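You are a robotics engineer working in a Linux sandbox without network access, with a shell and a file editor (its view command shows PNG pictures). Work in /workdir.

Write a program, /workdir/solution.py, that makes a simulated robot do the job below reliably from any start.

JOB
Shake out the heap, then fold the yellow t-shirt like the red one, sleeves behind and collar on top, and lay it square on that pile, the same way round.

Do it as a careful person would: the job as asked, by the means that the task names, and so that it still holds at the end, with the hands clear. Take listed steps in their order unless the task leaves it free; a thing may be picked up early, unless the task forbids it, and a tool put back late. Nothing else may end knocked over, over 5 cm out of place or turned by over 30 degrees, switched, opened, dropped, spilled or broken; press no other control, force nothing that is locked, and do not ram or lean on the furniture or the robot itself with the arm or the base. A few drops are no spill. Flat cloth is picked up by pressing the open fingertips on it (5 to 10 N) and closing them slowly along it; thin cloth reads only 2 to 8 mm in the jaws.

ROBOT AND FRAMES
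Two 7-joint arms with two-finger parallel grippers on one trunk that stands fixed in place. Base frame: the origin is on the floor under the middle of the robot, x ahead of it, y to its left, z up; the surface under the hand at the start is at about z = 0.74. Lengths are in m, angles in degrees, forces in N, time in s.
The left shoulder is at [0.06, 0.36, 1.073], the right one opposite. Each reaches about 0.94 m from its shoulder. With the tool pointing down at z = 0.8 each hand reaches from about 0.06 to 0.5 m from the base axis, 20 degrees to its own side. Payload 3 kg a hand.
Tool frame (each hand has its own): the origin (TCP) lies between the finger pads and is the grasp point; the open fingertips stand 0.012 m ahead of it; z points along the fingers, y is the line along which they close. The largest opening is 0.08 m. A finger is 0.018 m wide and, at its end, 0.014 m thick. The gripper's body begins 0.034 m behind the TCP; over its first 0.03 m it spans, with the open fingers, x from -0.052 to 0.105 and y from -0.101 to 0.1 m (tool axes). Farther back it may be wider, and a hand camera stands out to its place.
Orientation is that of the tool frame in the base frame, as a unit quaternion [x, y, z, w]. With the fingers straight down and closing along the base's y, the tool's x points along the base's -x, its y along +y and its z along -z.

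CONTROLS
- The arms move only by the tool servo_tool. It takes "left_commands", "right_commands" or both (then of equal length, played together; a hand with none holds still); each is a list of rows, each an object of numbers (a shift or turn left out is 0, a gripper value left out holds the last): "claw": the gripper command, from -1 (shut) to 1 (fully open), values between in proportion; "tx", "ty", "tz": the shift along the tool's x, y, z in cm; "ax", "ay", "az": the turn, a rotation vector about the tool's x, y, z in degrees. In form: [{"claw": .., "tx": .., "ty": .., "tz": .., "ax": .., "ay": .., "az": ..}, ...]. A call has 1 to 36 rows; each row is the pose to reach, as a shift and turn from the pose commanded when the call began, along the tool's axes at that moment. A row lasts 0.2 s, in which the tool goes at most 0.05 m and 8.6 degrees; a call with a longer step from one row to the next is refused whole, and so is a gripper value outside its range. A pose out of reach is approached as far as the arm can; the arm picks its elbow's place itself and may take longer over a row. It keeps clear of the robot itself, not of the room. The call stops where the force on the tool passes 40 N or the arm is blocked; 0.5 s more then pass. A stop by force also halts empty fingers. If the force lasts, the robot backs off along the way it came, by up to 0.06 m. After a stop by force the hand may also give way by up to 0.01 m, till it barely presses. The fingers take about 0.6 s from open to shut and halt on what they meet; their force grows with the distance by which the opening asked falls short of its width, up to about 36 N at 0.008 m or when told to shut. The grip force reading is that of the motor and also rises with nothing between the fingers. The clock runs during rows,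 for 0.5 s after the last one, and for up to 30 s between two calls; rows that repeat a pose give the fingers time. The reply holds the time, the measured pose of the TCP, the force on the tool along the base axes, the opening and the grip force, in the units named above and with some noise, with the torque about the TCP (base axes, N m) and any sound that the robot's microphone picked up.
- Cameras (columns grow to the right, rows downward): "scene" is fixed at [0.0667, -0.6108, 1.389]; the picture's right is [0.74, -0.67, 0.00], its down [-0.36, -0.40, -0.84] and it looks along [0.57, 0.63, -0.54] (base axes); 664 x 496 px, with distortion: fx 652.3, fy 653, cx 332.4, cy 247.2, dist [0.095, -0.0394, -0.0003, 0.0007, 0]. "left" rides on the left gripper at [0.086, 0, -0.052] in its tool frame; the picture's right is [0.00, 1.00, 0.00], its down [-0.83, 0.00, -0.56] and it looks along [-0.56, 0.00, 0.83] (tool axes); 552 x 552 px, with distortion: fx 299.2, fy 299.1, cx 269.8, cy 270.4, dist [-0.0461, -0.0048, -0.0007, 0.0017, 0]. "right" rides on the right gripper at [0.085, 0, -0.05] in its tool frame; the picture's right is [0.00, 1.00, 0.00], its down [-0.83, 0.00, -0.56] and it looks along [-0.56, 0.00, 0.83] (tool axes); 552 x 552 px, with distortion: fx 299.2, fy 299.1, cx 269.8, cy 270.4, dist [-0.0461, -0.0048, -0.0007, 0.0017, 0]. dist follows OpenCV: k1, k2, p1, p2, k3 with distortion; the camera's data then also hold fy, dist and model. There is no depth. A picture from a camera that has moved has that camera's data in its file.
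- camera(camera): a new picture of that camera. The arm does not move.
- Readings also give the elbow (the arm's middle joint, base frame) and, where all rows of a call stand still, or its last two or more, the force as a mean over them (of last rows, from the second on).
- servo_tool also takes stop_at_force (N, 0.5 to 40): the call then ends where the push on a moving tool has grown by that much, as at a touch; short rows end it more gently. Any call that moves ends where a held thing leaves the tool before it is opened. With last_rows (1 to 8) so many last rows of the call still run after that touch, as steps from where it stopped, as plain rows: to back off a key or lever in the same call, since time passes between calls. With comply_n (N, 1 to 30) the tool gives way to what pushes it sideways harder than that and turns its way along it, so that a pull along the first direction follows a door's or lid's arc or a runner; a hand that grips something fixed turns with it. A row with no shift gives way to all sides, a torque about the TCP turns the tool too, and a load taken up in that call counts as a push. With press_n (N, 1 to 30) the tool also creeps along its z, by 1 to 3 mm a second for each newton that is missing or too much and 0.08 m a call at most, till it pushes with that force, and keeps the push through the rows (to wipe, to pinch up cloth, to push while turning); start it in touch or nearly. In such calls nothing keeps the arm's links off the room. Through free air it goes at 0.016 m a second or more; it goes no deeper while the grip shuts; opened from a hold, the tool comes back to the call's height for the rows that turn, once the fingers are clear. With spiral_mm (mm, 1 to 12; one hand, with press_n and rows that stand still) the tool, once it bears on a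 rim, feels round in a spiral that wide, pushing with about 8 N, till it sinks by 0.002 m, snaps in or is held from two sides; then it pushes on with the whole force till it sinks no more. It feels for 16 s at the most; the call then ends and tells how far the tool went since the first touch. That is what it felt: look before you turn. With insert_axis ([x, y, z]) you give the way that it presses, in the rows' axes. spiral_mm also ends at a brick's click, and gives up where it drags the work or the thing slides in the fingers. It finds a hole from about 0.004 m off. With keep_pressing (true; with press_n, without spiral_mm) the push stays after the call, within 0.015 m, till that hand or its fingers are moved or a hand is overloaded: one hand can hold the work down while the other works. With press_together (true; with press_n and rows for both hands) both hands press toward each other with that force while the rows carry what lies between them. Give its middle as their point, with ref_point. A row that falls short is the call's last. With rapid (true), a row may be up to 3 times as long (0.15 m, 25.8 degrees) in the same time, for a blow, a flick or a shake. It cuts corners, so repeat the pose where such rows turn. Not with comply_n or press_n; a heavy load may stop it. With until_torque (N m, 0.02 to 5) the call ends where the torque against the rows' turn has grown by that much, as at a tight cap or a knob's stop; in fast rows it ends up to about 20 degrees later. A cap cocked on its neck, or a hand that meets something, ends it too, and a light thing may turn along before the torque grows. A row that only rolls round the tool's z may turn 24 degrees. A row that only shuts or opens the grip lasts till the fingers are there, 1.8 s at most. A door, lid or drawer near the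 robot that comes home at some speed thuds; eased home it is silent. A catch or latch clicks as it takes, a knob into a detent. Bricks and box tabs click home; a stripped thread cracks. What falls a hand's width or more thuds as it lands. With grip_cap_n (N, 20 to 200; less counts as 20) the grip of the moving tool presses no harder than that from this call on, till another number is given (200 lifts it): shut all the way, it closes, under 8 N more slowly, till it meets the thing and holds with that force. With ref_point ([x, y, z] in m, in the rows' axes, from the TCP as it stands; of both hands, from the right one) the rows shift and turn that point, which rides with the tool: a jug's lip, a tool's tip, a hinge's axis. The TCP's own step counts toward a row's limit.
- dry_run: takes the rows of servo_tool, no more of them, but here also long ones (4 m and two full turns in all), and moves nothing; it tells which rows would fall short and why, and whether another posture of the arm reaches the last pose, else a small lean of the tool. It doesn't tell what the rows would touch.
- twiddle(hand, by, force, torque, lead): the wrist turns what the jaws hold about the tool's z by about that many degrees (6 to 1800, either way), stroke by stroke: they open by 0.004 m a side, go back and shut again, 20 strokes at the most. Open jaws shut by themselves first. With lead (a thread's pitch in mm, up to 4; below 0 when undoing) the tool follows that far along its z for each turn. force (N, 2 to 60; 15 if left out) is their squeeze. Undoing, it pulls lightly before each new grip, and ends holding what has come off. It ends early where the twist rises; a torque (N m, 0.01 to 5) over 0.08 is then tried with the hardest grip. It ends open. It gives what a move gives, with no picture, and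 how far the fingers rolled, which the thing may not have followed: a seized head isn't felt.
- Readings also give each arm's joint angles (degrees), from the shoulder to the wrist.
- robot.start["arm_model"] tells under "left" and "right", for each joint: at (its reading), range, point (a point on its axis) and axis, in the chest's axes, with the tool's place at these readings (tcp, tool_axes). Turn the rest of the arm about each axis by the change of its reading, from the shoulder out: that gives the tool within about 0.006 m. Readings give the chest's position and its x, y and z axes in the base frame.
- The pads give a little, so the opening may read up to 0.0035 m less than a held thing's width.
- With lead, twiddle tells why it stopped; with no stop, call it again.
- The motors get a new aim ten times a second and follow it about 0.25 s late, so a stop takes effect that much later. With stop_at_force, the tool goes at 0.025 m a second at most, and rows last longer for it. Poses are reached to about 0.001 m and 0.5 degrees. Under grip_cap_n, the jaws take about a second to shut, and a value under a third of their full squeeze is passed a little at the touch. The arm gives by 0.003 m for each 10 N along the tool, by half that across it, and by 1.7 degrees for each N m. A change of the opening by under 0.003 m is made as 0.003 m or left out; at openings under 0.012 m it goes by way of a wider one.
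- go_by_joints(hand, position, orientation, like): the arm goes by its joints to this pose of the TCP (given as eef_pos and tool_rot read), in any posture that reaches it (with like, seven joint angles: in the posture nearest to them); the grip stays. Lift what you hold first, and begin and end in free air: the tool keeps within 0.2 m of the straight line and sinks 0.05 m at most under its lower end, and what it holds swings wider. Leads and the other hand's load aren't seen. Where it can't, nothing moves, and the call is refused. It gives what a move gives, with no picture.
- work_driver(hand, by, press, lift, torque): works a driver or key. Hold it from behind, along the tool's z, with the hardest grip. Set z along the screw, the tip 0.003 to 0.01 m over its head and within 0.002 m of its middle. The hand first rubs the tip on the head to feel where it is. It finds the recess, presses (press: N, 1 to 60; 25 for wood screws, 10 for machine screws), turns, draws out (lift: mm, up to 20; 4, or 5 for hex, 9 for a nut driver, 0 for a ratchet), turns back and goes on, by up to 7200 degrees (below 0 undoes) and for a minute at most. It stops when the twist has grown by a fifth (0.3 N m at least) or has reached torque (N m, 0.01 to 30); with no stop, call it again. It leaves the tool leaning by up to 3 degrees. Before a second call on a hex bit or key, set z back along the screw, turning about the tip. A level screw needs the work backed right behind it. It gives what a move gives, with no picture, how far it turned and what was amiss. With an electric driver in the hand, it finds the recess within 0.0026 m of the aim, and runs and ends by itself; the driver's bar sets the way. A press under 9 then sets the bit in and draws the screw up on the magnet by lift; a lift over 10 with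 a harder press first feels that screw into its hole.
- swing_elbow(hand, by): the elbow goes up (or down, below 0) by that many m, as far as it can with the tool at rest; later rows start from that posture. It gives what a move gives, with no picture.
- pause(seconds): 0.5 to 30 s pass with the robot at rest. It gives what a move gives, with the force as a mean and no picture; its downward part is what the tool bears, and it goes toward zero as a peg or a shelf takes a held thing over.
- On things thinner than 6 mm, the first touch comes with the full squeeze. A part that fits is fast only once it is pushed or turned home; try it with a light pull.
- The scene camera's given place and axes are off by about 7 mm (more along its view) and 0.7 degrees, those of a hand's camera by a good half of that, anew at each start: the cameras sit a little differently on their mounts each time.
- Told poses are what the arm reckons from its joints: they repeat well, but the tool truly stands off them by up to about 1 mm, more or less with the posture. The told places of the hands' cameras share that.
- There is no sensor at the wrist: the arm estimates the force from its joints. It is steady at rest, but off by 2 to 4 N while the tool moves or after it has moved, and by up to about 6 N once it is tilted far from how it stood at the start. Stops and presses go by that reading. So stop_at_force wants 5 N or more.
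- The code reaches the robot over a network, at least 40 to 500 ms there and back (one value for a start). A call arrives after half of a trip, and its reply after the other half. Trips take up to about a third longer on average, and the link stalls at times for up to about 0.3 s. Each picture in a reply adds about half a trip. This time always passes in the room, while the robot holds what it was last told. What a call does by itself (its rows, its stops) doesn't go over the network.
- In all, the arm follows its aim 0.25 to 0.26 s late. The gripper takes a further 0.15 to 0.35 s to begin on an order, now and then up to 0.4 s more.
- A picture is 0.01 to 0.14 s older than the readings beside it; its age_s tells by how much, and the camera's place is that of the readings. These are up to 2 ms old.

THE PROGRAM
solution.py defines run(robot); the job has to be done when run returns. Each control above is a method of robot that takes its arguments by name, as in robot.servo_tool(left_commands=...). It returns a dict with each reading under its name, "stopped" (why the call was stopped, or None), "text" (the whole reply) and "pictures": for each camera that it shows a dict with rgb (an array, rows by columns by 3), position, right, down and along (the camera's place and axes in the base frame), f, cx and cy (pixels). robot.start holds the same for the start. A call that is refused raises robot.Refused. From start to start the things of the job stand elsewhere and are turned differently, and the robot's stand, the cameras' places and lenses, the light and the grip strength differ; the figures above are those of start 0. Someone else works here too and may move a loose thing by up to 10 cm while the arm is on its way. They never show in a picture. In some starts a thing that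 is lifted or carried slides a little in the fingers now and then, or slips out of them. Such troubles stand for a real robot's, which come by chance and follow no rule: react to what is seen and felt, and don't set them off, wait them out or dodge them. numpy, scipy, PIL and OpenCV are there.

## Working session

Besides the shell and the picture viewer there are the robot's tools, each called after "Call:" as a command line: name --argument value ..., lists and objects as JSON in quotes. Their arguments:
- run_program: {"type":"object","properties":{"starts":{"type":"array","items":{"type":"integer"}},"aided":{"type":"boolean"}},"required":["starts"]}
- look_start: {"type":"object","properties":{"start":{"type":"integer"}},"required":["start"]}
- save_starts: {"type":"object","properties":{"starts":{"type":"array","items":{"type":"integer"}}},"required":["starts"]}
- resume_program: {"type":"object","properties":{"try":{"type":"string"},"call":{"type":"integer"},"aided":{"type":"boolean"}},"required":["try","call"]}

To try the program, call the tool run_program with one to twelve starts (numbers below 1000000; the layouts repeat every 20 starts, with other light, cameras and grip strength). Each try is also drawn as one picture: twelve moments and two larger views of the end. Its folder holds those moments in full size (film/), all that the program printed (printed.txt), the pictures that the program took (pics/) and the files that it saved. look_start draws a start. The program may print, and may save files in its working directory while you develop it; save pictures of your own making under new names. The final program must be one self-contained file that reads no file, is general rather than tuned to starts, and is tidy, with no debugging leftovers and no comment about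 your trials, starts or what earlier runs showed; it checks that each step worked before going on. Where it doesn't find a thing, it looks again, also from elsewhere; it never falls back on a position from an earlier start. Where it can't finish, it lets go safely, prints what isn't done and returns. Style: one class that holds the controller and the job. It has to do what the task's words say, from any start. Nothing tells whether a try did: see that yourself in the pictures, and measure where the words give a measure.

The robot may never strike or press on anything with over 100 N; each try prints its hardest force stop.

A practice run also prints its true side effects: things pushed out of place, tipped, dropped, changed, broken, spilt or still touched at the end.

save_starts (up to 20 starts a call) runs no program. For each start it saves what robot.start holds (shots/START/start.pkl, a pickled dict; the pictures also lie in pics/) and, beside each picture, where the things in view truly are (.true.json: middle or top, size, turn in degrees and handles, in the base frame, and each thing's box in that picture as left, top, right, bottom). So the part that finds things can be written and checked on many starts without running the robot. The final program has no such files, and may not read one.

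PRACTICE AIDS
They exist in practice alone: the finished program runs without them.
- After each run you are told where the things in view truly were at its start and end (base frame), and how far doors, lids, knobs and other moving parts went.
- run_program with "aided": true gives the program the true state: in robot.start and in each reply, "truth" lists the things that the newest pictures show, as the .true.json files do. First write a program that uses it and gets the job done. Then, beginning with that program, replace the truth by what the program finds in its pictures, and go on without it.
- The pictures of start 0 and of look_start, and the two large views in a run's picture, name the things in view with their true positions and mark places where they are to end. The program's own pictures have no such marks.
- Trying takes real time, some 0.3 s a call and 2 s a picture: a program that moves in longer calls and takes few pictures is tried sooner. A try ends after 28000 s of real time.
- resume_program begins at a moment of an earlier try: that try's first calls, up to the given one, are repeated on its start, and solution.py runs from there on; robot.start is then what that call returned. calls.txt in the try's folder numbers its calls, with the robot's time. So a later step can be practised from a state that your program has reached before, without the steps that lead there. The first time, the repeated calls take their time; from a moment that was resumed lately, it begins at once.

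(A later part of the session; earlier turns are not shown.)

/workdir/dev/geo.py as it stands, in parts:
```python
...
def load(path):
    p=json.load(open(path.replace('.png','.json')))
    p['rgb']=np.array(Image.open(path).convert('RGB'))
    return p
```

Call:
run_program --starts '[135,136,138,139,140,141,142,143,144,145,146,147]'

```text
start 135: the program ran to its end; ended at 790 s after 352 calls; force stops 0; side effects: none; picture: runs/048_start135/film.png
truly, at the start (base frame, m): yellow t-shirt middle [0.474, -0.199, 0.772], its own corners (two of the hem, then the upper outer ends) [[0.553, -0.194, 0.741], [0.481, -0.204, 0.741], [0.425, -0.101, 0.741], [0.529, -0.276, 0.741]], the middle of its top edge [0.39, -0.177, 0.745], 20% lying open; folded red t-shirt middle [0.451, -0.628, 0.771], turned -89.0 degrees; folded blue t-shirt middle [0.461, -0.624, 0.75], turned -91.0 degrees
truly, at the end (base frame, m): yellow t-shirt middle [0.443, -0.617, 0.794], its own corners (two of the hem, then the upper outer ends) [[0.504, -0.604, 0.79], [0.507, -0.619, 0.792], [0.49, -0.56, 0.792], [0.492, -0.657, 0.796]], the middle of its top edge [0.555, -0.625, 0.783], 27% lying open; folded red t-shirt middle [0.447, -0.62, 0.771], turned -92.0 degrees; folded blue t-shirt middle [0.453, -0.622, 0.75], turned -92.0 degrees
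Trouble: a move was cut short
Done: the yellow t-shirt lies folded on the pile.

start 136: the program ran to its end; ended at 327 s after 152 calls; force stops 0; side effects: none; picture: runs/048_start136/film.png
truly, at the start (base frame, m): yellow t-shirt middle [0.524, -0.149, 0.772], its own corners (two of the hem, then the upper outer ends) [[0.603, -0.144, 0.741], [0.531, -0.154, 0.741], [0.475, -0.051, 0.741], [0.579, -0.226, 0.741]], the middle of its top edge [0.44, -0.127, 0.745], 20% lying open; folded red t-shirt middle [0.452, -0.527, 0.771], turned -89.0 degrees; folded blue t-shirt middle [0.462, -0.523, 0.75], turned -91.0 degrees
truly, at the end (base frame, m): yellow t-shirt middle [0.441, -0.521, 0.794], its own corners (two of the hem, then the upper outer ends) [[0.509, -0.516, 0.793], [0.518, -0.542, 0.79], [0.461, -0.482, 0.8], [0.477, -0.576, 0.797]], the middle of its top edge [0.554, -0.532, 0.783], 27% lying open; folded red t-shirt middle [0.456, -0.519, 0.771], turned -91.0 degrees; folded blue t-shirt middle [0.462, -0.519, 0.75], turned -91.0 degrees
Done: the yellow t-shirt lies folded on the pile.

start 138: the program ran to its end; ended at 356 s after 154 calls; force stops 0; side effects: none; picture: runs/048_start138/film.png
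truly, at the start (base frame, m): yellow t-shirt middle [0.474, -0.149, 0.772], its own corners (two of the hem, then the upper outer ends) [[0.553, -0.144, 0.741], [0.481, -0.154, 0.741], [0.425, -0.051, 0.741], [0.529, -0.226, 0.741]], the middle of its top edge [0.39, -0.127, 0.745], 20% lying open; folded red t-shirt middle [0.422, -0.563, 0.771], turned -87.0 degrees; folded blue t-shirt middle [0.433, -0.557, 0.75], turned -90.0 degrees; green washing tub middle [0.72, -0.531, 0.782], turned -90.0 degrees
truly, at the end (base frame, m): yellow t-shirt middle [0.404, -0.563, 0.795], its own corners (two of the hem, then the upper outer ends) [[0.482, -0.559, 0.796], [0.478, -0.575, 0.799], [0.415, -0.614, 0.797], [0.412, -0.571, 0.786]], the middle of its top edge [0.518, -0.564, 0.783], 26% lying open; folded red t-shirt middle [0.412, -0.557, 0.771], turned -88.0 degrees; folded blue t-shirt middle [0.422, -0.556, 0.75], turned -89.0 degrees
Done: the yellow t-shirt lies folded on the pile.

start 139: the program ran to its end; ended at 342 s after 154 calls; force stops 0; side effects: none; picture: runs/048_start139/film.png
truly, at the start (base frame, m): yellow t-shirt middle [0.524, -0.199, 0.772], its own corners (two of the hem, then the upper outer ends) [[0.603, -0.194, 0.741], [0.531, -0.204, 0.741], [0.475, -0.101, 0.741], [0.579, -0.276, 0.741]], the middle of its top edge [0.44, -0.177, 0.745], 20% lying open; folded red t-shirt middle [0.481, -0.622, 0.771], turned -74.0 degrees; folded blue t-shirt middle [0.491, -0.61, 0.75], turned -77.0 degrees
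truly, at the end (base frame, m): yellow t-shirt middle [0.468, -0.623, 0.794], its own corners (two of the hem, then the upper outer ends) [[0.535, -0.627, 0.787], [0.551, -0.632, 0.789], [0.494, -0.576, 0.797], [0.515, -0.648, 0.802]], the middle of its top edge [0.578, -0.591, 0.783], 28% lying open; folded red t-shirt middle [0.471, -0.623, 0.771], turned -76.0 degrees; folded blue t-shirt middle [0.479, -0.617, 0.75], turned -76.0 degrees
Done: the yellow t-shirt lies folded on the pile.

start 140: the program ran to its end; ended at 273 s after 124 calls; force stops 0; side effects: none; picture: runs/048_start140/film.png
truly, at the start (base frame, m): yellow t-shirt middle [0.53, -0.13, 0.772], its own corners (two of the hem, then the upper outer ends) [[0.451, -0.135, 0.741], [0.523, -0.126, 0.741], [0.58, -0.229, 0.741], [0.475, -0.054, 0.741]], the middle of its top edge [0.614, -0.152, 0.745], 20% lying open; folded red t-shirt middle [0.483, -0.464, 0.771], turned -95.0 degrees; folded blue t-shirt middle [0.493, -0.466, 0.75], turned -98.0 degrees; green washing tub middle [0.77, -0.53, 0.782], turned -93.0 degrees
truly, at the end (base frame, m): yellow t-shirt middle [0.478, -0.461, 0.794], its own corners (two of the hem, then the upper outer ends) [[0.566, -0.446, 0.791], [0.555, -0.488, 0.796], [0.461, -0.548, 0.804], [0.499, -0.507, 0.805]], the middle of its top edge [0.582, -0.463, 0.785], 26% lying open; folded red t-shirt middle [0.483, -0.457, 0.771], turned -97.0 degrees; folded blue t-shirt middle [0.491, -0.463, 0.75], turned -97.0 degrees
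Done: the yellow t-shirt lies folded on the pile.

start 141: the program ran to its end; ended at 245 s after 125 calls; force stops 0; side effects: none; picture: runs/048_start141/film.png
truly, at the start (base frame, m): yellow t-shirt middle [0.53, -0.08, 0.772], its own corners (two of the hem, then the upper outer ends) [[0.451, -0.085, 0.741], [0.523, -0.076, 0.741], [0.579, -0.179, 0.741], [0.475, -0.004, 0.741]], the middle of its top edge [0.614, -0.102, 0.745], 20% lying open; folded red t-shirt middle [0.473, -0.523, 0.771], turned -76.0 degrees; folded blue t-shirt middle [0.483, -0.511, 0.75], turned -79.0 degrees
truly, at the end (base frame, m): yellow t-shirt middle [0.467, -0.513, 0.792], its own corners (two of the hem, then the upper outer ends) [[0.528, -0.47, 0.79], [0.543, -0.53, 0.791], [0.478, -0.477, 0.798], [0.504, -0.529, 0.799]], the middle of its top edge [0.581, -0.483, 0.782], 30% lying open; folded red t-shirt middle [0.471, -0.516, 0.771], turned -78.0 degrees; folded blue t-shirt middle [0.481, -0.507, 0.75], turned -78.0 degrees; mug middle [0.17, -0.71, 0.847], turned 110.0 degrees
Done: the yellow t-shirt lies folded on the pile.

start 142: the program ran to its end; ended at 257 s after 125 calls; force stops 0; side effects: none; picture: runs/048_start142/film.png
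truly, at the start (base frame, m): yellow t-shirt middle [0.48, -0.081, 0.772], its own corners (two of the hem, then the upper outer ends) [[0.401, -0.085, 0.741], [0.473, -0.076, 0.741], [0.529, -0.179, 0.741], [0.425, -0.004, 0.741]], the middle of its top edge [0.564, -0.102, 0.745], 20% lying open; folded red t-shirt middle [0.439, -0.422, 0.771], turned -76.0 degrees; folded blue t-shirt middle [0.449, -0.409, 0.75], turned -78.0 degrees
truly, at the end (base frame, m): yellow t-shirt middle [0.42, -0.424, 0.794], its own corners (two of the hem, then the upper outer ends) [[0.487, -0.389, 0.79], [0.487, -0.419, 0.789], [0.444, -0.378, 0.793], [0.461, -0.473, 0.796]], the middle of its top edge [0.528, -0.388, 0.783], 28% lying open; folded red t-shirt middle [0.424, -0.419, 0.771], turned -78.0 degrees; folded blue t-shirt middle [0.433, -0.412, 0.75], turned -78.0 degrees
Done: the yellow t-shirt lies folded on the pile.

start 143: the program ran to its end; ended at 125 s after 109 calls; force stops 0; side effects: none; picture: runs/048_start143/film.png
truly, at the start (base frame, m): yellow t-shirt middle [0.48, -0.131, 0.772], its own corners (two of the hem, then the upper outer ends) [[0.401, -0.136, 0.741], [0.473, -0.126, 0.741], [0.529, -0.229, 0.741], [0.425, -0.054, 0.741]], the middle of its top edge [0.564, -0.153, 0.745], 20% lying open; folded red t-shirt middle [0.416, -0.557, 0.771], turned -100.0 degrees; folded blue t-shirt middle [0.426, -0.56, 0.75], turned -103.0 degrees; green washing tub middle [0.727, -0.563, 0.782], turned -89.0 degrees
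truly, at the end (base frame, m): yellow t-shirt middle [0.48, -0.131, 0.772], its own corners (two of the hem, then the upper outer ends) [[0.401, -0.136, 0.741], [0.473, -0.126, 0.741], [0.529, -0.229, 0.741], [0.425, -0.054, 0.741]], the middle of its top edge [0.564, -0.153, 0.745], 20% lying open; folded red t-shirt middle [0.416, -0.557, 0.771], turned -100.0 degrees; folded blue t-shirt middle [0.426, -0.56, 0.75], turned -103.0 degrees
Trouble: the pile is not in sight
Trouble: the pile is not in sight
Trouble: the pile is not in sight
Trouble: the pile is not in sight
Trouble: the pile is not in sight
Not done: the yellow t-shirt does not lie neatly folded on the pile.
Trouble: the pile is not in sight
Not done: the pile may not stand where it stood.

start 144: the program ran to its end; ended at 245 s after 124 calls; force stops 0; side effects: none; picture: runs/048_start144/film.png
truly, at the start (base frame, m): yellow t-shirt middle [0.53, -0.18, 0.772], its own corners (two of the hem, then the upper outer ends) [[0.451, -0.185, 0.741], [0.523, -0.176, 0.741], [0.58, -0.279, 0.741], [0.475, -0.104, 0.741]], the middle of its top edge [0.614, -0.202, 0.745], 20% lying open; folded red t-shirt middle [0.475, -0.555, 0.771], turned -87.0 degrees; folded blue t-shirt middle [0.486, -0.55, 0.75], turned -90.0 degrees
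truly, at the end (base frame, m): yellow t-shirt middle [0.468, -0.544, 0.792], its own corners (two of the hem, then the upper outer ends) [[0.55, -0.515, 0.791], [0.549, -0.561, 0.79], [0.506, -0.499, 0.791], [0.502, -0.593, 0.796]], the middle of its top edge [0.574, -0.522, 0.783], 28% lying open; folded red t-shirt middle [0.478, -0.55, 0.771], turned -88.0 degrees; folded blue t-shirt middle [0.487, -0.547, 0.75], turned -89.0 degrees
Done: the yellow t-shirt lies folded on the pile.

start 145: the program ran to its end; ended at 322 s after 147 calls; force stops 0; side effects: tee pile was pushed out of place; picture: runs/048_start145/film.png
truly, at the start (base frame, m): yellow t-shirt middle [0.474, -0.149, 0.772], its own corners (two of the hem, then the upper outer ends) [[0.553, -0.144, 0.741], [0.481, -0.154, 0.741], [0.425, -0.051, 0.741], [0.529, -0.226, 0.741]], the middle of its top edge [0.39, -0.127, 0.745], 20% lying open; folded red t-shirt middle [0.433, -0.584, 0.771], turned -68.0 degrees; folded blue t-shirt middle [0.441, -0.576, 0.75], turned -70.0 degrees; green washing tub middle [0.72, -0.59, 0.782], turned -91.0 degrees
truly, at the end (base frame, m): yellow t-shirt middle [0.632, -0.003, 0.753], its own corners (two of the hem, then the upper outer ends) [[0.702, -0.001, 0.751], [0.713, -0.036, 0.748], [0.64, 0.029, 0.758], [0.664, -0.048, 0.761]], the middle of its top edge [0.74, -0.023, 0.742], 26% lying open; folded red t-shirt middle [0.369, 0.014, 0.771], turned -94.0 degrees; folded blue t-shirt middle [0.375, 0.013, 0.75], turned -94.0 degrees
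Trouble: a move was cut short
Trouble: a move was cut short
Trouble: a move was cut short
Trouble: a move was cut short
Trouble: a move was cut short
Not done: the yellow t-shirt does not lie neatly folded on the pile.
Trouble: a move was cut short
Not done: the pile may not stand where it stood.

start 146: the program ran to its end; ended at 238 s after 124 calls; force stops 0; side effects: none; picture: runs/048_start146/film.png
truly, at the start (base frame, m): yellow t-shirt middle [0.48, -0.131, 0.772], its own corners (two of the hem, then the upper outer ends) [[0.401, -0.135, 0.741], [0.473, -0.126, 0.741], [0.53, -0.229, 0.741], [0.425, -0.054, 0.741]], the middle of its top edge [0.564, -0.152, 0.745], 20% lying open; folded red t-shirt middle [0.422, -0.449, 0.771], turned -87.0 degrees; folded blue t-shirt middle [0.433, -0.444, 0.75], turned -90.0 degrees; green washing tub middle [0.722, -0.531, 0.782], turned -86.0 degrees
truly, at the end (base frame, m): yellow t-shirt middle [0.413, -0.443, 0.793], its own corners (two of the hem, then the upper outer ends) [[0.49, -0.431, 0.79], [0.498, -0.458, 0.791], [0.46, -0.403, 0.791], [0.434, -0.495, 0.8]], the middle of its top edge [0.522, -0.427, 0.783], 27% lying open; folded red t-shirt middle [0.418, -0.444, 0.771], turned -89.0 degrees; folded blue t-shirt middle [0.428, -0.442, 0.75], turned -89.0 degrees
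Done: the yellow t-shirt lies folded on the pile.

start 147: the program ran to its end; ended at 366 s after 153 calls; force stops 0; side effects: none; picture: runs/048_start147/film.png
truly, at the start (base frame, m): yellow t-shirt middle [0.524, -0.249, 0.772], its own corners (two of the hem, then the upper outer ends) [[0.603, -0.244, 0.741], [0.531, -0.254, 0.741], [0.475, -0.151, 0.741], [0.579, -0.326, 0.741]], the middle of its top edge [0.44, -0.227, 0.745], 20% lying open; folded red t-shirt middle [0.472, -0.563, 0.771], turned -98.0 degrees; folded blue t-shirt middle [0.482, -0.567, 0.75], turned -100.0 degrees
truly, at the end (base frame, m): yellow t-shirt middle [0.46, -0.559, 0.795], its own corners (two of the hem, then the upper outer ends) [[0.52, -0.567, 0.791], [0.532, -0.582, 0.794], [0.497, -0.523, 0.797], [0.513, -0.579, 0.807]], the middle of its top edge [0.574, -0.576, 0.783], 27% lying open; folded red t-shirt middle [0.465, -0.555, 0.771], turned -99.0 degrees; folded blue t-shirt middle [0.474, -0.563, 0.75], turned -100.0 degrees
Done: the yellow t-shirt lies folded on the pile.
```

```bash
cd /workdir; ls runs/048_start143/pics | head -30; tail -n 45 runs/048_start145/calls.txt | cut -c1-260; cat dev/raw.py
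```

```text
000_left.json
000_left.png
000_right.json
000_right.png
000_scene.json
000_scene.png
002_right.json
002_right.png
005_right.json
005_right.png
007_right.json
007_right.png
009_right.json
009_right.png
012_right.json
012_right.png
014_right.json
014_right.png
016_right.json
016_right.png
019_right.json
019_right.png
021_right.json
021_right.png
023_right.json
023_right.png
026_right.json
026_right.png
028_right.json
028_right.png
103 231.3 s servo_tool
104 235.7 s go_by_joints
105 238.2 s servo_tool
106 238.4 s camera
107 239.9 s servo_tool
108 243.9 s servo_tool
109 247.7 s servo_tool
110 250.3 s servo_tool
111 253.6 s servo_tool
112 253.9 s camera
113 256.4 s servo_tool
114 258.7 s go_by_joints
115 261.0 s servo_tool
116 261.3 s camera
117 264.2 s servo_tool
118 264.5 s camera
119 266.8 s servo_tool
120 274.9 s servo_tool
121 281.7 s servo_tool
122 284.2 s servo_tool
123 285.2 s servo_tool
124 287.4 s servo_tool
125 288.4 s servo_tool
126 289.8 s servo_tool
127 291.0 s servo_tool
128 293.3 s servo_tool
129 294.3 s servo_tool
130 295.8 s servo_tool
131 297.0 s servo_tool
132 299.2 s servo_tool
133 300.3 s servo_tool
134 301.7 s servo_tool
135 302.9 s servo_tool
136 305.1 s servo_tool
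137 306.2 s servo_tool
138 307.6 s servo_tool
139 308.8 s servo_tool
140 311.0 s servo_tool
141 312.0 s servo_tool
142 314.2 s servo_tool
143 315.4 s servo_tool
144 317.7 s servo_tool
145 318.9 s servo_tool
146 320.3 s servo_tool
147 321.5 s servo_tool
"""Pictures of a run without the logging wrap."""
import sys,json; sys.path.insert(0,'/workdir/dev')
from off import *
def pics(run):
    out=[]
    for p in sorted(glob.glob('/workdir/runs/'+run.replace('_','_start')+'/pics/*.png')):
        if '/000_' in p: continue
        d={k:(np.array(v) if isinstance(v,list) else v) for k,v in json.load(open(p[:-3]+'json')).items()}
        d['rgb']=np.array(Image.open(p).convert('RGB')); d['file']=p; d['n']=int(p.split('/')[-1].split('_')[0]); out.append(d)
    return out
def surveyed(run):
    """Controller after the survey, and the later pictures (right hand's looks corrected)."""
    P=pics(run); f=ShirtFolder(_R0); it=iter(P); f.look=lambda *a: next(it); f.survey(); rest=list(it)
    for p in rest:
        p['high']='right' in p['file'] and p['position'][2]>1.03 and p['down'][0]>.8
        if p['high']: p['position']=p['position']-f.camera_error*np.r_[[p['position'][2]-.74]*2,1]
    return f,rest
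import off; _R0=off._R
```

View /workdir/runs/048_start145/film.png

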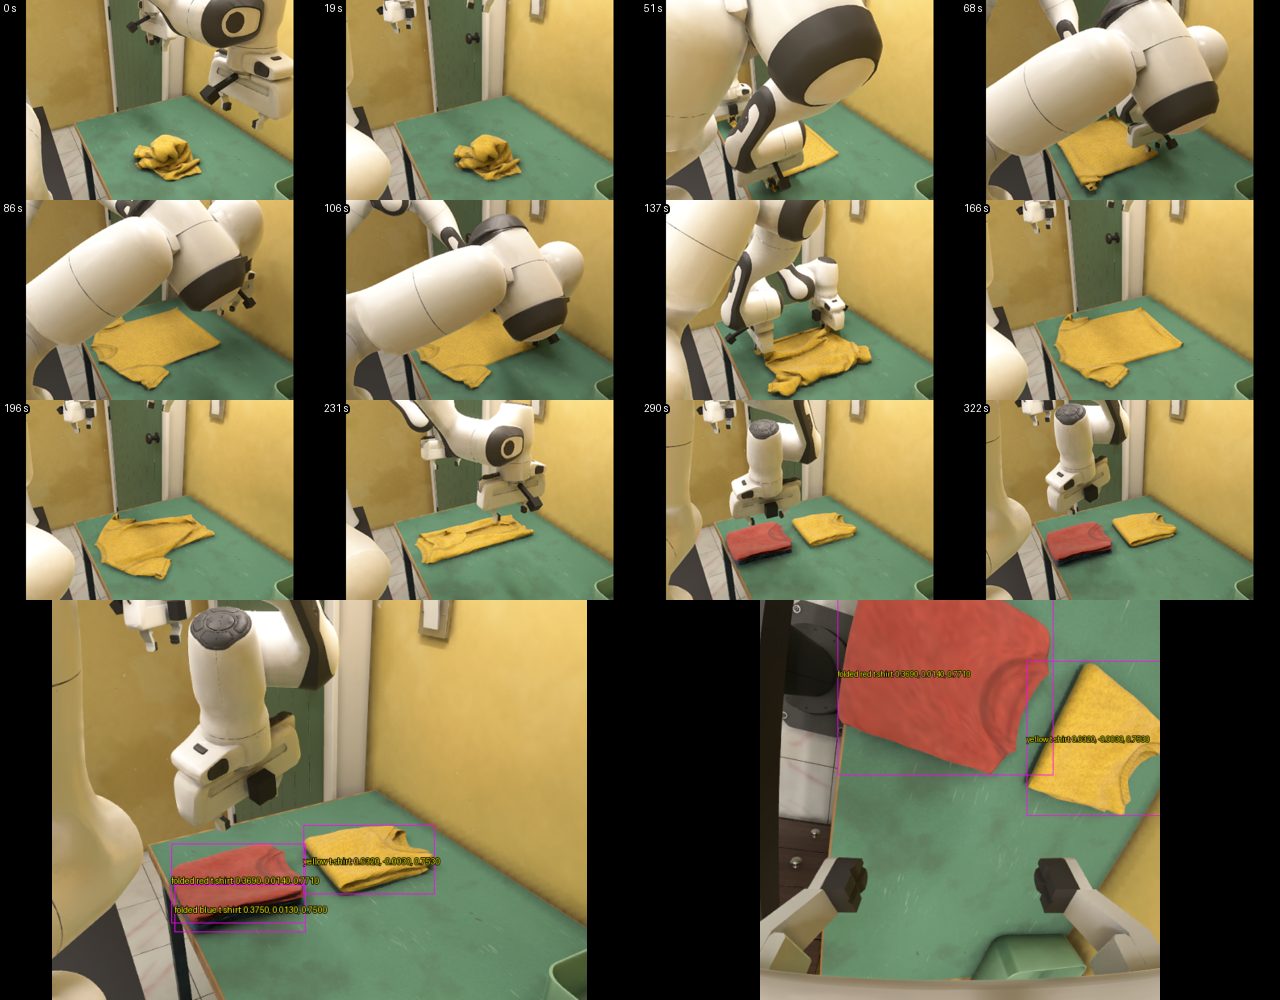

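```bash
cd /workdir; cat dev/mont.py; python dev/mont.py 400 3 runs/048_start143/pics/00[2579]_right.png runs/048_start143/pics/01[24]_right.png; cat dev/wrap.py; cat dev/b.sh; cat dev/kin.py; cat dev/off.py
```

```text
import sys,glob,os
from PIL import Image,ImageDraw
def mont(files,out,w=552,cols=3):
    ims=[Image.open(f).convert('RGB') for f in files]
    h=max(int(im.size[1]*w/im.size[0]) for im in ims)
    cols=min(cols,len(ims)); rows=(len(ims)+cols-1)//cols
    M=Image.new('RGB',(w*cols,h*rows))
    for i,(f,im) in enumerate(zip(files,ims)):
        im=im.resize((w,int(im.size[1]*w/im.size[0])),Image.LANCZOS)
        ImageDraw.Draw(im).text((3,3),'/'.join(f.split('/')[-3:]).replace('/pics/',' '),fill=(255,0,255))
        M.paste(im,((i%cols)*w,(i//cols)*h))
    M.save(out)
if __name__=='__main__':
    mont(sys.argv[3:],'/workdir/pics/m.png',int(sys.argv[1]),int(sys.argv[2]))

import time, pickle, traceback, inspect
LOG = open('log.txt', 'w')
def log(*a): print(*a, file=LOG, flush=True)
def short(v):
    if isinstance(v, dict): return '{' + ' '.join(f'{k}={short(x)}' for k, x in v.items() if k not in ('rgb', 'inward', 'index')) + '}' if 'rgb' not in v else 'pic'
    if isinstance(v, np.ndarray) and v.shape == (15, 2): return '|'.join(','.join(f'{x*1000:.0f}' for x in c[::2]) for c in v.T[::-1])
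    if isinstance(v, np.ndarray): return 'mask' if v.size > 40 else str(np.round(v, 3).tolist()).replace(' ', '')
    if isinstance(v, (list, tuple)): return '[' + ','.join(map(short, v)) + ']'
    if isinstance(v, float): return f'{v:.3f}'
    return str(v)
LIMIT = 700
class Late(BaseException): pass
class Proxy:
    def __init__(s, r):
        s.r = r; s.start = r.start; s.Refused = r.Refused; s.t0 = time.time(); s.truth = r.start.get('truth'); s.n = 0; s.late = False; s.shots = []
    def shirt(s):
        for o in (s.truth or []):
            if 'yellow' in o['name']: return o
    def __getattr__(s, name):
        def f(**k):
            who = [fr.function for fr in inspect.stack(0)[1:12] if fr.function not in ('play', 'move', 'go', 'picture', 'carry', 'run', '<module>', '<genexpr>', 'traced', 'overview', 'do_job', 'finish', 'succeeds', '_run_code', '_run_module_as_main')][:3]
            if s.late: raise Late()
            try: rep = getattr(s.r, name)(**k)
            except s.r.Refused as e: log('REFUSED', who, e); raise
            s.n += 1
            s.late = rep.get('time', 0) > LIMIT
            if rep.get('truth'): s.truth = rep['truth']
            if name == 'camera':
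                c = k['camera']; o = s.shirt()
                s.shots.append(dict(n=s.n, cam=c, who=who, pic={a: b for a, b in rep['pictures'][c].items() if a != 'rgb'}, truth=s.truth))
                pickle.dump(s.shots, open('shots.pkl', 'wb'))
                log(s.n, 'CAM', len(s.shots), c, '/'.join(who), *([o['lies_open'], 'top', o['top_z'], o['own_corners'], o['neck']] if o else []))
            elif 'time' in rep:
                odd = [l[:200] for l in rep['text'].split('\n') if any(w in l for w in ('reach', 'sound', 'short', 'left the', 'thud'))]
                log(s.n, '/'.join(who), f"t={rep['time']} r={time.time()-s.t0:.0f}", *[f"{h[0].upper()}{np.round(rep[h+'_eef_pos'],3).tolist()} F{rep[h+'_contact_force']} g{rep[h+'_finger_gap']*1000:.1f} j{rep.get(h+'_joint angles',[0]*7)[0]:.0f},{rep.get(h+'_joint angles',[0]*7)[4]:.0f}".replace(', ', ',') for h in HANDS if name != 'servo_tool' or h + '_commands' in k], ('STOP ' + rep['stopped'][:130]) if rep['stopped'] else '', *odd)
            return rep
        return f
def trace(name):
    g = getattr(ShirtFolder, name)
    def traced(self, *a, **k):
        try: r = g(self, *a, **k)
        except RuntimeError as e: log('  !', name, e); raise
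        log('  =', name, short([x for x in a if isinstance(x, str)] or ''), short([self.near, self.far, self.left, self.camera_error] if name == 'survey' else r)) if name != 'has_moved' or r else 0; return r
    setattr(ShirtFolder, name, traced)
for _n in 'survey has_moved find_hem flat_shirt neckline spread pull_taut lay_flat fold_sides fold_across fetch_pile stack check_stack restore_pile uncover_pile check_shape pile_creep'.split():
    if hasattr(ShirtFolder, _n): trace(_n)
def begin(robot):
    """Controller for a fresh or resumed try."""
    st = robot.start
    if 'arm_model' not in st:
        st['arm_model'] = {h: dict(point=[[0.06, 0.36 * SIDE[h], 0.0]]) for h in HANDS}
    st.setdefault('chest position', [0, 0, 1.073])
    px = Proxy(robot); f = ShirtFolder(px)
    for h in HANDS:
        f.read_attitude(h, [np.r_[f.place(h), -SIDE[h] * 60.0, 0, 0]])
    return px, f
def run(robot):
    px, f = begin(robot)
    try: f.do_job()
    except Late: print('dev time limit')
def known(f, near, far, left, tilt=(0, 0, 0)):
    f.near, f.far, f.left, f.camera_error = near, far, left, np.array(tilt, float); f.middle = min(left - 0.235, 0.0); f.pile_size = (0.211, 0.17)
#!/bin/bash
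cat /workdir/dev/core.py /workdir/dev/wrap.py - > /workdir/solution.py
"""Mock with arm postures: prints the least arm-arm clearance, joint margin and wall/door margin of each call."""
import sys,inspect,numpy as np
sys.path.insert(0,'/workdir/dev')
from mock import Mock,Refused
import arm
from scipy.spatial.transform import Rotation as R
LO=np.array([-164,-99,-164,6,-164,-33,-209.]); HI=np.array([164,99,164,174,164,179,119.])
FOOT=np.array([(-.052,.06,-.05),(-.052,-.06,-.05),(.035,.102,-.05),(.035,-.102,-.05),(-.035,.102,-.05),(-.035,-.102,-.05),(.11,.02,-.06),(.11,-.02,-.06)])
class Kin(Mock):
    def __init__(s,start=0,far=9,left=9,show=0.06):
        super().__init__(start); s.q={h:arm.q_of(h,s.start[h+'_joint angles']) for h in s.p}; s.far=far; s.left=left; s.show=show; s.least=9; s.taut=0.46
        for h in s.p: s.q[h]=arm.servo(h,s.q[h],s.p[h],s.R[h].as_matrix(),it=5)
    def rep(s,*a):
        d=super().rep(*a)
        for h in s.p: d[h+'_joint angles']=arm.reading(h,s.q[h]).tolist(); d[h+'_elbow']=arm.fk(h,s.q[h])[3][:3,3].tolist()
        return d
    def report(s,worst,lim,wall,speed):
        who='/'.join([fr.function for fr in inspect.stack(0)[2:12] if fr.function not in('f','play','move','go','carry','traced','<genexpr>','overview','do_job','<module>')][:3])
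        s.least=min(s.least,worst[0])
        if worst[0]<s.show or lim[0]<4 or wall<0.005 or speed>45:
            print(f'{who:32s} clear {worst[0]:.3f} {worst[1]:11s} at {worst[2]} lim {lim[0]:.0f} {lim[1]} wall {wall:.3f} dq {speed:.0f} sw',*[round(arm.swivel(h,s.q[h])) for h in s.p])
    def servo_tool(s,**k):
        hs=[h for h in s.p if h+'_commands' in k]; p0={h:s.p[h].copy() for h in hs}; R0={h:s.R[h] for h in hs}
        n=len(k[hs[0]+'_commands']); assert 1<=n<=36 and all(len(k[h+'_commands'])==n for h in hs)
        f=3 if k.get('rapid') else 1; assert not(k.get('rapid') and 'press_n' in k)
        worst=(9,'',''); lim=(999,''); wall=9; stop=None; speed=0
        for i in range(n):
            for h in hs:
                r=k[h+'_commands'][i]
                p=p0[h]+R0[h].apply([r.get(a,0)/100 for a in('tx','ty','tz')]); Q=R0[h]*R.from_rotvec([r.get(a,0) for a in('ax','ay','az')],degrees=True)
                if 'press_n' in k: p[2]=0.756
                turn=(s.R[h].inv()*Q).as_rotvec()
                if np.linalg.norm(p-s.p[h])>0.0501*f or np.degrees(np.linalg.norm(turn))>8.6*f: raise Refused(f'long row {i} {p-s.p[h]} {np.degrees(np.linalg.norm(turn))}')
                ax=Q.apply([0,0,1]); a=p-0.207*ax-[0.06,0.36*arm.S[h],1.073]; al=a@ax; st=np.hypot(al,np.linalg.norm(a-al*ax)-0.088)
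                if st>0.718: print('OUT OF REACH',h,p.round(3),round(st,3)); return s.rep(None,'out of reach')
                q0=s.q[h]; m=1+int(np.linalg.norm(p-s.p[h])/.025)
                for t in np.arange(1,m+1)/m: s.q[h]=arm.servo(h,s.q[h],s.p[h]+(p-s.p[h])*t,(s.R[h]*R.from_rotvec(turn*t)).as_matrix())
                speed=max(speed,np.degrees(np.abs(s.q[h]-q0).max())); s.p[h]=p; s.R[h]=Q
                if 'claw' in r: assert -1<=r['claw']<=1; s.g[h]=max(0.003,(r['claw']+1)*0.04)
                j=arm.reading(h,s.q[h]); lo,hi=LO.copy(),HI.copy()
                if h=='right': lo[6],hi[6]=RIGHT7
                g=np.minimum(j-lo,hi-j); lim=min(lim,(g.min(),f'{h[0]}{g.argmin()+1}={j[g.argmin()]:.0f}'))
                P=p+Q.apply(FOOT); wall=min(wall,(s.far-0.11*(P[:,1]>s.left+0.03)-P[:,0]).min())
                P=arm.pts(h,s.q[h])[:7]; r=arm.RAD[:7,None]; wall=min(wall,(np.minimum(s.far-P[...,0],np.hypot(np.maximum(s.far-.11-P[...,0],0),np.maximum(s.left+.04-P[...,1],0)))-r).min())
            worst=min(worst,(*arm.clear(s.q['left'],s.q['right']),f"{s.p['left'].round(2).tolist()}{s.p['right'].round(2).tolist()}".replace(' ','')))
            s.t+=0.2
            if 'stop_at_force' in k and len(hs)==2 and np.linalg.norm(s.p['left']-s.p['right'])>s.taut: stop='force'; break
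        s.t+=0.7; s.report(worst,lim,wall,speed)
        return s.rep(stop)
    def go_by_joints(s,hand,position,orientation,like):
        q=arm.q_of(hand,like); Q=R.from_quat(orientation); T=arm.fk(hand,q)[7]; Q0=R.from_matrix(T[:3,:3])
        for t in np.linspace(.1,1,10): q=arm.servo(hand,q,T[:3,3]+(np.array(position)-T[:3,3])*t,(Q0*R.from_rotvec((Q0.inv()*Q).as_rotvec()*t)).as_matrix())
        s.q[hand]=q; s.p[hand]=np.array(position,float); s.R[hand]=Q; s.t+=2; return s.rep()
RIGHT7=(-209,119)
"""Offline helpers: a controller without a robot and the pictures of a run."""
import sys,glob,pickle,numpy as np
from PIL import Image
sys.path.insert(0,'/workdir/dev')
from core import *
class _R: start=pickle.load(open('/workdir/shots/0/start.pkl','rb'))
def ctl(run=None):
    f=ShirtFolder(_R); f.near,f.far,f.left=.26,.83,.3
    if run:
        l=[l for p in ['/workdir/runs/'+run.replace('_','_start')+'/log.txt']+sorted(glob.glob('/workdir/runs/*_start'+run.split('_')[1]+'/log.txt'))[::-1] for l in open(p) if '= survey' in l][0]
        f.near,f.far,f.left,t=eval(l.split('survey')[1]); f.camera_error=np.array(t)
    f.middle=min(f.left-.235,0); return f
def shots(run):
    tilt=ctl(run).camera_error if run>='023' else 0; run='/workdir/runs/'+run.replace('_','_start')
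    S=pickle.load(open(run+'/shots.pkl','rb')); F=[p for p in sorted(glob.glob(run+'/pics/*.png')) if '/000_' not in p]
    for s,p in zip(S,F):
        s['file']=p; s['pic']={k:(np.array(v) if isinstance(v,list) else v) for k,v in s['pic'].items()}; s['pic']['rgb']=np.array(Image.open(p).convert('RGB'))
        if 'look' in s['who'] and 'survey' not in s['who']: s['pic']['position']=s['pic']['position']-tilt*np.r_[[s['pic']['position'][2]-.74]*2,1]
        s['shirt']=next((o for o in s['truth'] or [] if 'yellow' in o['name']),None)
    return S
```

View /workdir/pics/m.png

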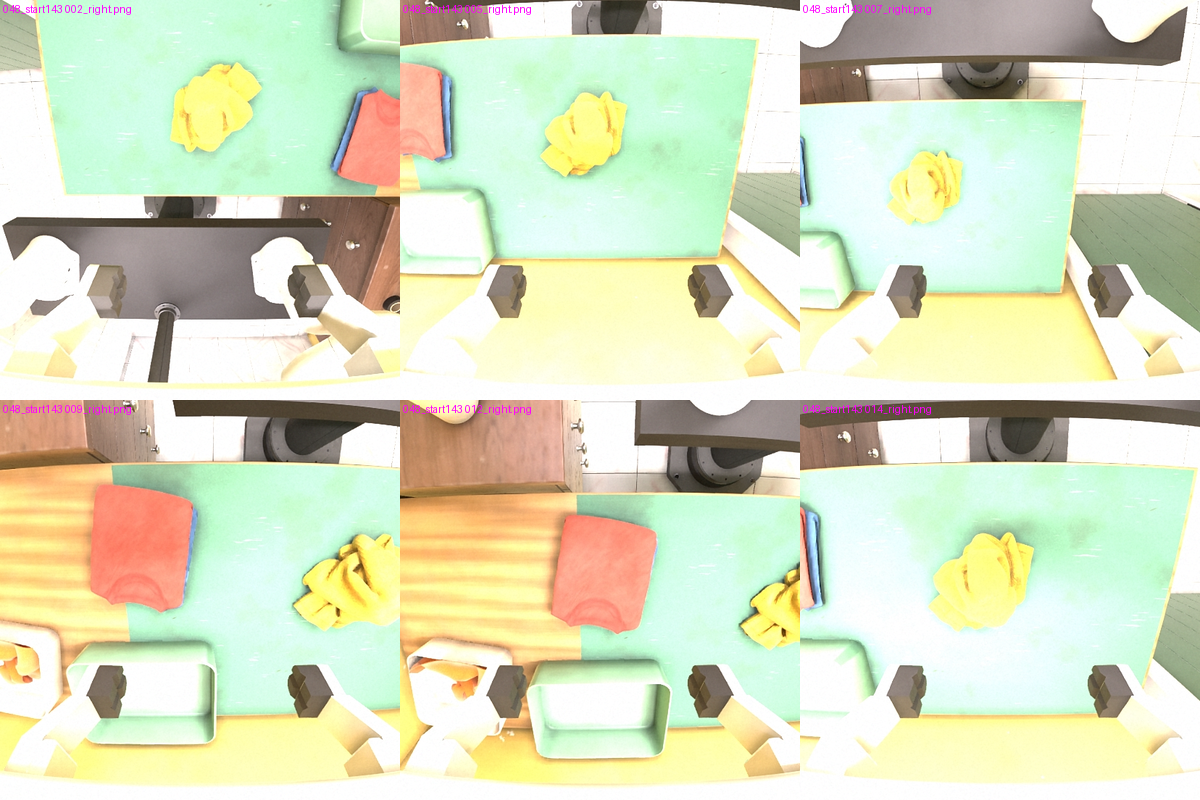

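```bash
cd /workdir; ls shots | sort -n | tr '\n' ' '; ls shots/0 shots/0/pics; python - <<'E'
import numpy as np,json
from PIL import Image
im=np.array(Image.open('runs/048_start143/pics/009_right.png').convert('RGB')).astype(float)
for nm,(x,y) in dict(red=(190,180),red2=(160,230),red3=(230,160),wood=(60,200),wood2=(60,170),mat=(330,200),yel=(490,260),wall=(280,510),cab=(60,40)).items():
    print(nm,im[y-4:y+5,x-4:x+5].reshape(-1,3).mean(0).round())
im=np.array(Image.open('runs/048_start143/pics/014_right.png').convert('RGB')).astype(float)
for nm,(x,y) in dict(mat=(130,230),mat2=(450,200),yel=(255,255),yel2=(210,270),wall=(280,510),red=(5,200)).items():
    print(nm,im[y-4:y+5,x-4:x+5].reshape(-1,3).mean(0).round())
print(open('runs/048_start143/pics/009_right.json').read())
E
cat shots/0/pics/000_right.true.json | head -c 1500
```

```text
0 1 2 3 4 5 6 7 8 9 10 11 12 13 14 15 16 17 18 19 shots/0:
pics
start.pkl

shots/0/pics:
000_left.json
000_left.png
000_left.true.json
000_right.json
000_right.png
000_right.true.json
000_scene.json
000_scene.png
000_scene.true.json
red [254. 133. 109.]
red2 [254. 143. 118.]
red3 [254. 138. 112.]
wood [255. 244. 150.]
wood2 [254. 237. 143.]
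mat [213. 254. 230.]
yel [254. 232.  88.]
wall [254. 254. 176.]
cab [214. 153. 120.]
mat [241. 254. 254.]
mat2 [198. 255. 218.]
yel [254. 254. 145.]
yel2 [254. 254. 147.]
wall [254. 254. 195.]
red [205. 140. 122.]
{"position": [0.3631, -0.4501, 1.1703], "right": [0.0004, 1.0, 0.0047], "down": [0.9443, -0.002, 0.329], "along": [0.329, 0.0043, -0.9443], "f": 299.2, "cx": 269.8, "cy": 270.4, "fy": 299.1, "dist": [-0.0461, -0.0048, -0.0007, 0.0017, 0], "model": "radial", "age_s": 0.041}
{"time_s": 0.0, "things": [{"name": "yellow t-shirt", "centre": [0.53, -0.13, 0.772], "corners": [[0.429, -0.079, 0.743], [0.578, -0.248, 0.748], [0.628, -0.174, 0.742], [0.459, -0.031, 0.744]], "top_z": 0.851, "own_corners": [[0.451, -0.135, 0.741], [0.523, -0.126, 0.741], [0.58, -0.229, 0.741], [0.475, -0.054, 0.741]], "lies_open": 0.2, "neck": [0.614, -0.152, 0.745], "box": [384, 113, 574, 271]}, {"name": "folded red t-shirt", "centre": [0.483, -0.464, 0.771], "size": [0.189, 0.229, 0.021], "yaw": -95.0, "tilt": 0, "foot_top_z": [0.761, 0.782], "box": [131, 46, 305, 252]}, {"name": "folded blue t-shirt", "centre": [0.493, -0.466, 0.75], "size": [0.189, 0.229, 0.021], "yaw": -98.0, "tilt": 0, "foot_top_z": [0.738, 0.762], "box": [292, 76, 312, 230]}, {"name": "green washing tub", "centre": [0.77, -0.53, 0.782], "size": [0.3, 0.224, 0.085], "yaw": -93.0, "tilt": 0, "foot_top_z": [0.74, 0.825], "box": [77, 274, 293, 411]}]}
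```

Call:
save_starts --starts '[2000,2001,2002,2003,2004,2005,2006,2007,2008,2009,2010,2011,2012,2013,2014,2015,2016,2017,2018,143]'

```text
shots/2000: start.pkl, pics/000_scene.true.json, pics/000_right.true.json, pics/000_left.true.json
shots/2001: start.pkl, pics/000_scene.true.json, pics/000_right.true.json, pics/000_left.true.json
shots/2002: start.pkl, pics/000_scene.true.json, pics/000_right.true.json, pics/000_left.true.json
shots/2003: start.pkl, pics/000_scene.true.json, pics/000_right.true.json, pics/000_left.true.json
shots/2004: start.pkl, pics/000_scene.true.json, pics/000_right.true.json, pics/000_left.true.json
shots/2005: start.pkl, pics/000_scene.true.json, pics/000_right.true.json, pics/000_left.true.json
shots/2006: start.pkl, pics/000_scene.true.json, pics/000_right.true.json, pics/000_left.true.json
shots/2007: start.pkl, pics/000_scene.true.json, pics/000_right.true.json, pics/000_left.true.json
shots/2008: start.pkl, pics/000_scene.true.json, pics/000_right.true.json, pics/000_left.true.json
shots/2009: start.pkl, pics/000_scene.true.json, pics/000_right.true.json, pics/000_left.true.json
shots/2010: start.pkl, pics/000_scene.true.json, pics/000_right.true.json, pics/000_left.true.json
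shots/2011: start.pkl, pics/000_scene.true.json, pics/000_right.true.json, pics/000_left.true.json
shots/2012: start.pkl, pics/000_scene.true.json, pics/000_right.true.json, pics/000_left.true.json
shots/2013: start.pkl, pics/000_scene.true.json, pics/000_right.true.json, pics/000_left.true.json
shots/2014: start.pkl, pics/000_scene.true.json, pics/000_right.true.json, pics/000_left.true.json
shots/2015: start.pkl, pics/000_scene.true.json, pics/000_right.true.json, pics/000_left.true.json
shots/2016: start.pkl, pics/000_scene.true.json, pics/000_right.true.json, pics/000_left.true.json
shots/2017: start.pkl, pics/000_scene.true.json, pics/000_right.true.json, pics/000_left.true.json
shots/2018: start.pkl, pics/000_scene.true.json, pics/000_right.true.json, pics/000_left.true.json
shots/143: start.pkl, pics/000_scene.true.json, pics/000_right.true.json, pics/000_left.true.json
```

```bash
cd /workdir; cat > dev/expo.py <<'E'
"""Colours of mat / red / yellow in the start pictures of every start seen."""
import sys,glob,json,re,pickle; sys.path.insert(0,'/workdir/dev')
import numpy as np
from PIL import Image
D={}
for d in sorted(glob.glob('/workdir/runs/*_start*'))+sorted(glob.glob('/workdir/shots/*')):
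    k=int(re.findall(r'\d+',d)[-1])
    if k in D or not glob.glob(d+'/pics/000_right.png'): continue
    if json.load(open(d+'/pics/000_right.json'))['position'][2]<1.05: continue
    D[k]=d
def proj(c,p):
    o=np.array(p)-c['position']; z=o@c['along']; return int(c['f']*(o@c['right'])/z+c['cx']),int(c['f']*(o@c['down'])/z+c['cy'])
out={}
for k,d in sorted(D.items()):
    T={t['name']:t for cam in ('scene','right') for t in json.load(open(f'/workdir/shots/{k%20}/pics/000_{cam}.true.json'))['things']}
    row={}
    for cam in ('right','left','scene'):
        c=json.load(open(d+f'/pics/000_{cam}.json')); im=np.array(Image.open(d+f'/pics/000_{cam}.png').convert('RGB'))
        y=np.array(T['yellow t-shirt']['centre']); r=np.array(T['folded red t-shirt']['centre'])+[0,0.03,0.011]
        for nm,p in dict(yel=y+[0,0,.04],red=r,mat=[0.66,-0.33 if cam!='left' else 0.08,.74]).items():
            u,v=proj(c,p)
            if 8<u<im.shape[1]-8 and 8<v<im.shape[0]-8: row[cam,nm]=np.median(im[v-8:v+9,u-8:u+9].reshape(-1,3),0)
    out[k]=row
pickle.dump((D,out),open('/workdir/dev/expo.pkl','wb'))
print(len(out))
for cam in ('right','left','scene'):
    L=sorted((r[cam,'mat'].sum(),k) for k,r in out.items() if (cam,'mat') in r)
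    print(cam)
    for _,k in L[:6]+L[len(L)//2:len(L)//2+1]+L[-12:]: print(' ',k,*[f'{nm} {out[k].get((cam,nm))}' for nm in ('mat','red','yel')])
E
python dev/expo.py
```

```text
164
right
  142 mat [ 73. 104.  79.] red [161.  71.  56.] yel [150. 120.  41.]
  30 mat [ 76. 104.  77.] red [149.  65.  50.] yel [221. 182.  66.]
  2001 mat [ 80. 116.  96.] red [144.  62.  50.] yel [173. 139.  49.]
  110 mat [ 97. 122.  79.] red None yel None
  13 mat [ 85. 123.  96.] red [176.  79.  62.] yel [182. 148.  52.]
  2 mat [ 87. 122.  96.] red [159.  67.  52.] yel [179. 138.  44.]
  1018 mat [108. 156. 128.] red [186.  85.  71.] yel [240. 218. 104.]
  2006 mat [125. 181. 150.] red [196.  89.  74.] yel None
  1005 mat [118. 182. 161.] red [145.  67.  54.] yel [242. 230. 114.]
  34 mat [132. 184. 153.] red None yel None
  2011 mat [136. 188. 145.] red [237. 115.  92.] yel [255. 243. 122.]
  1013 mat [131. 188. 151.] red [201.  90.  70.] yel None
  59 mat [136. 186. 153.] red [242. 109.  92.] yel [255. 253. 122.]
  20 mat [134. 190. 156.] red [251. 117.  99.] yel [227. 183.  71.]
  0 mat [138. 192. 151.] red [222.  99.  78.] yel [255. 235.  92.]
  115 mat [134. 196. 163.] red [236. 121. 104.] yel [255. 255. 132.]
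  1000 mat [144. 197. 163.] red [210.  90.  73.] yel None
  27 mat [170. 223. 171.] red [255. 131. 102.] yel [255. 255. 124.]
  143 mat [218. 255. 241.] red None yel [255. 254. 105.]
left
  95 mat [56. 76. 51.] red None yel None
  146 mat [59. 75. 50.] red None yel None
  119 mat [57. 83. 60.] red None yel [189. 158.  58.]
  1005 mat [60. 83. 59.] red None yel None
  67 mat [65. 93. 66.] red None yel None
  56 mat [70. 96. 65.] red None yel [221. 186.  72.]
  31 mat [101. 143. 112.] red None yel [251. 210.  80.]
  2008 mat [119. 170. 136.] red None yel [255. 222.  86.]
  140 mat [120. 169. 137.] red None yel None
  1037 mat [118. 170. 139.] red None yel [255. 239. 105.]
  113 mat [125. 173. 131.] red None yel [255. 252. 103.]
  2000 mat [124. 173. 134.] red None yel [255. 240. 117.]
  1011 mat [131. 171. 130.] red None yel [255. 237. 118.]
  1000 mat [116. 171. 146.] red None yel None
  10 mat [126. 172. 138.] red None yel [254. 217.  91.]
  22 mat [133. 177. 136.] red None yel [255. 253. 122.]
  47 mat [132. 189. 146.] red None yel [255. 255. 124.]
  21 mat [136. 189. 150.] red None yel [255. 255. 122.]
  13 mat [147. 204. 161.] red None yel [255. 255. 131.]
scene
  141 mat [33. 32. 22.] red [196. 100.  76.] yel [228. 222. 123.]
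  10 mat [48. 62. 35.] red None yel [212. 167.  60.]
  108 mat [70. 62. 57.] red [106.  44.  34.] yel [150. 113.  37.]
  1010 mat [71. 96. 71.] red [177.  90.  74.] yel [235. 195.  78.]
  29 mat [ 72. 100.  73.] red None yel [149. 113.  36.]
  65 mat [74. 97. 77.] red [111.  50.  40.] yel [162. 129.  45.]
  138 mat [111. 157. 127.] red None yel [247. 217. 100.]
  132 mat [139. 184. 140.] red None yel [255. 255. 139.]
  87 mat [143. 186. 138.] red [246. 135. 107.] yel [251. 220. 102.]
  104 mat [132. 187. 150.] red [237. 142. 121.] yel [237. 207.  82.]
  1000 mat [128. 185. 159.] red None yel [235. 217. 107.]
  1005 mat [133. 184. 155.] red [185.  94.  80.] yel [249. 206.  83.]
  2000 mat [141. 190. 147.] red [243. 131. 107.] yel [162. 126.  39.]
  0 mat [139. 190. 154.] red None yel [243. 202.  83.]
  6 mat [148. 197. 154.] red None yel [252. 211.  80.]
  36 mat [146. 200. 162.] red None yel [255. 255. 140.]
  2007 mat [140. 198. 171.] red None yel [255. 254. 132.]
  2013 mat [152. 200. 159.] red [230. 114.  89.] yel [255. 254. 129.]
  100 mat [146. 212. 174.] red None yel [255. 255. 110.]
```

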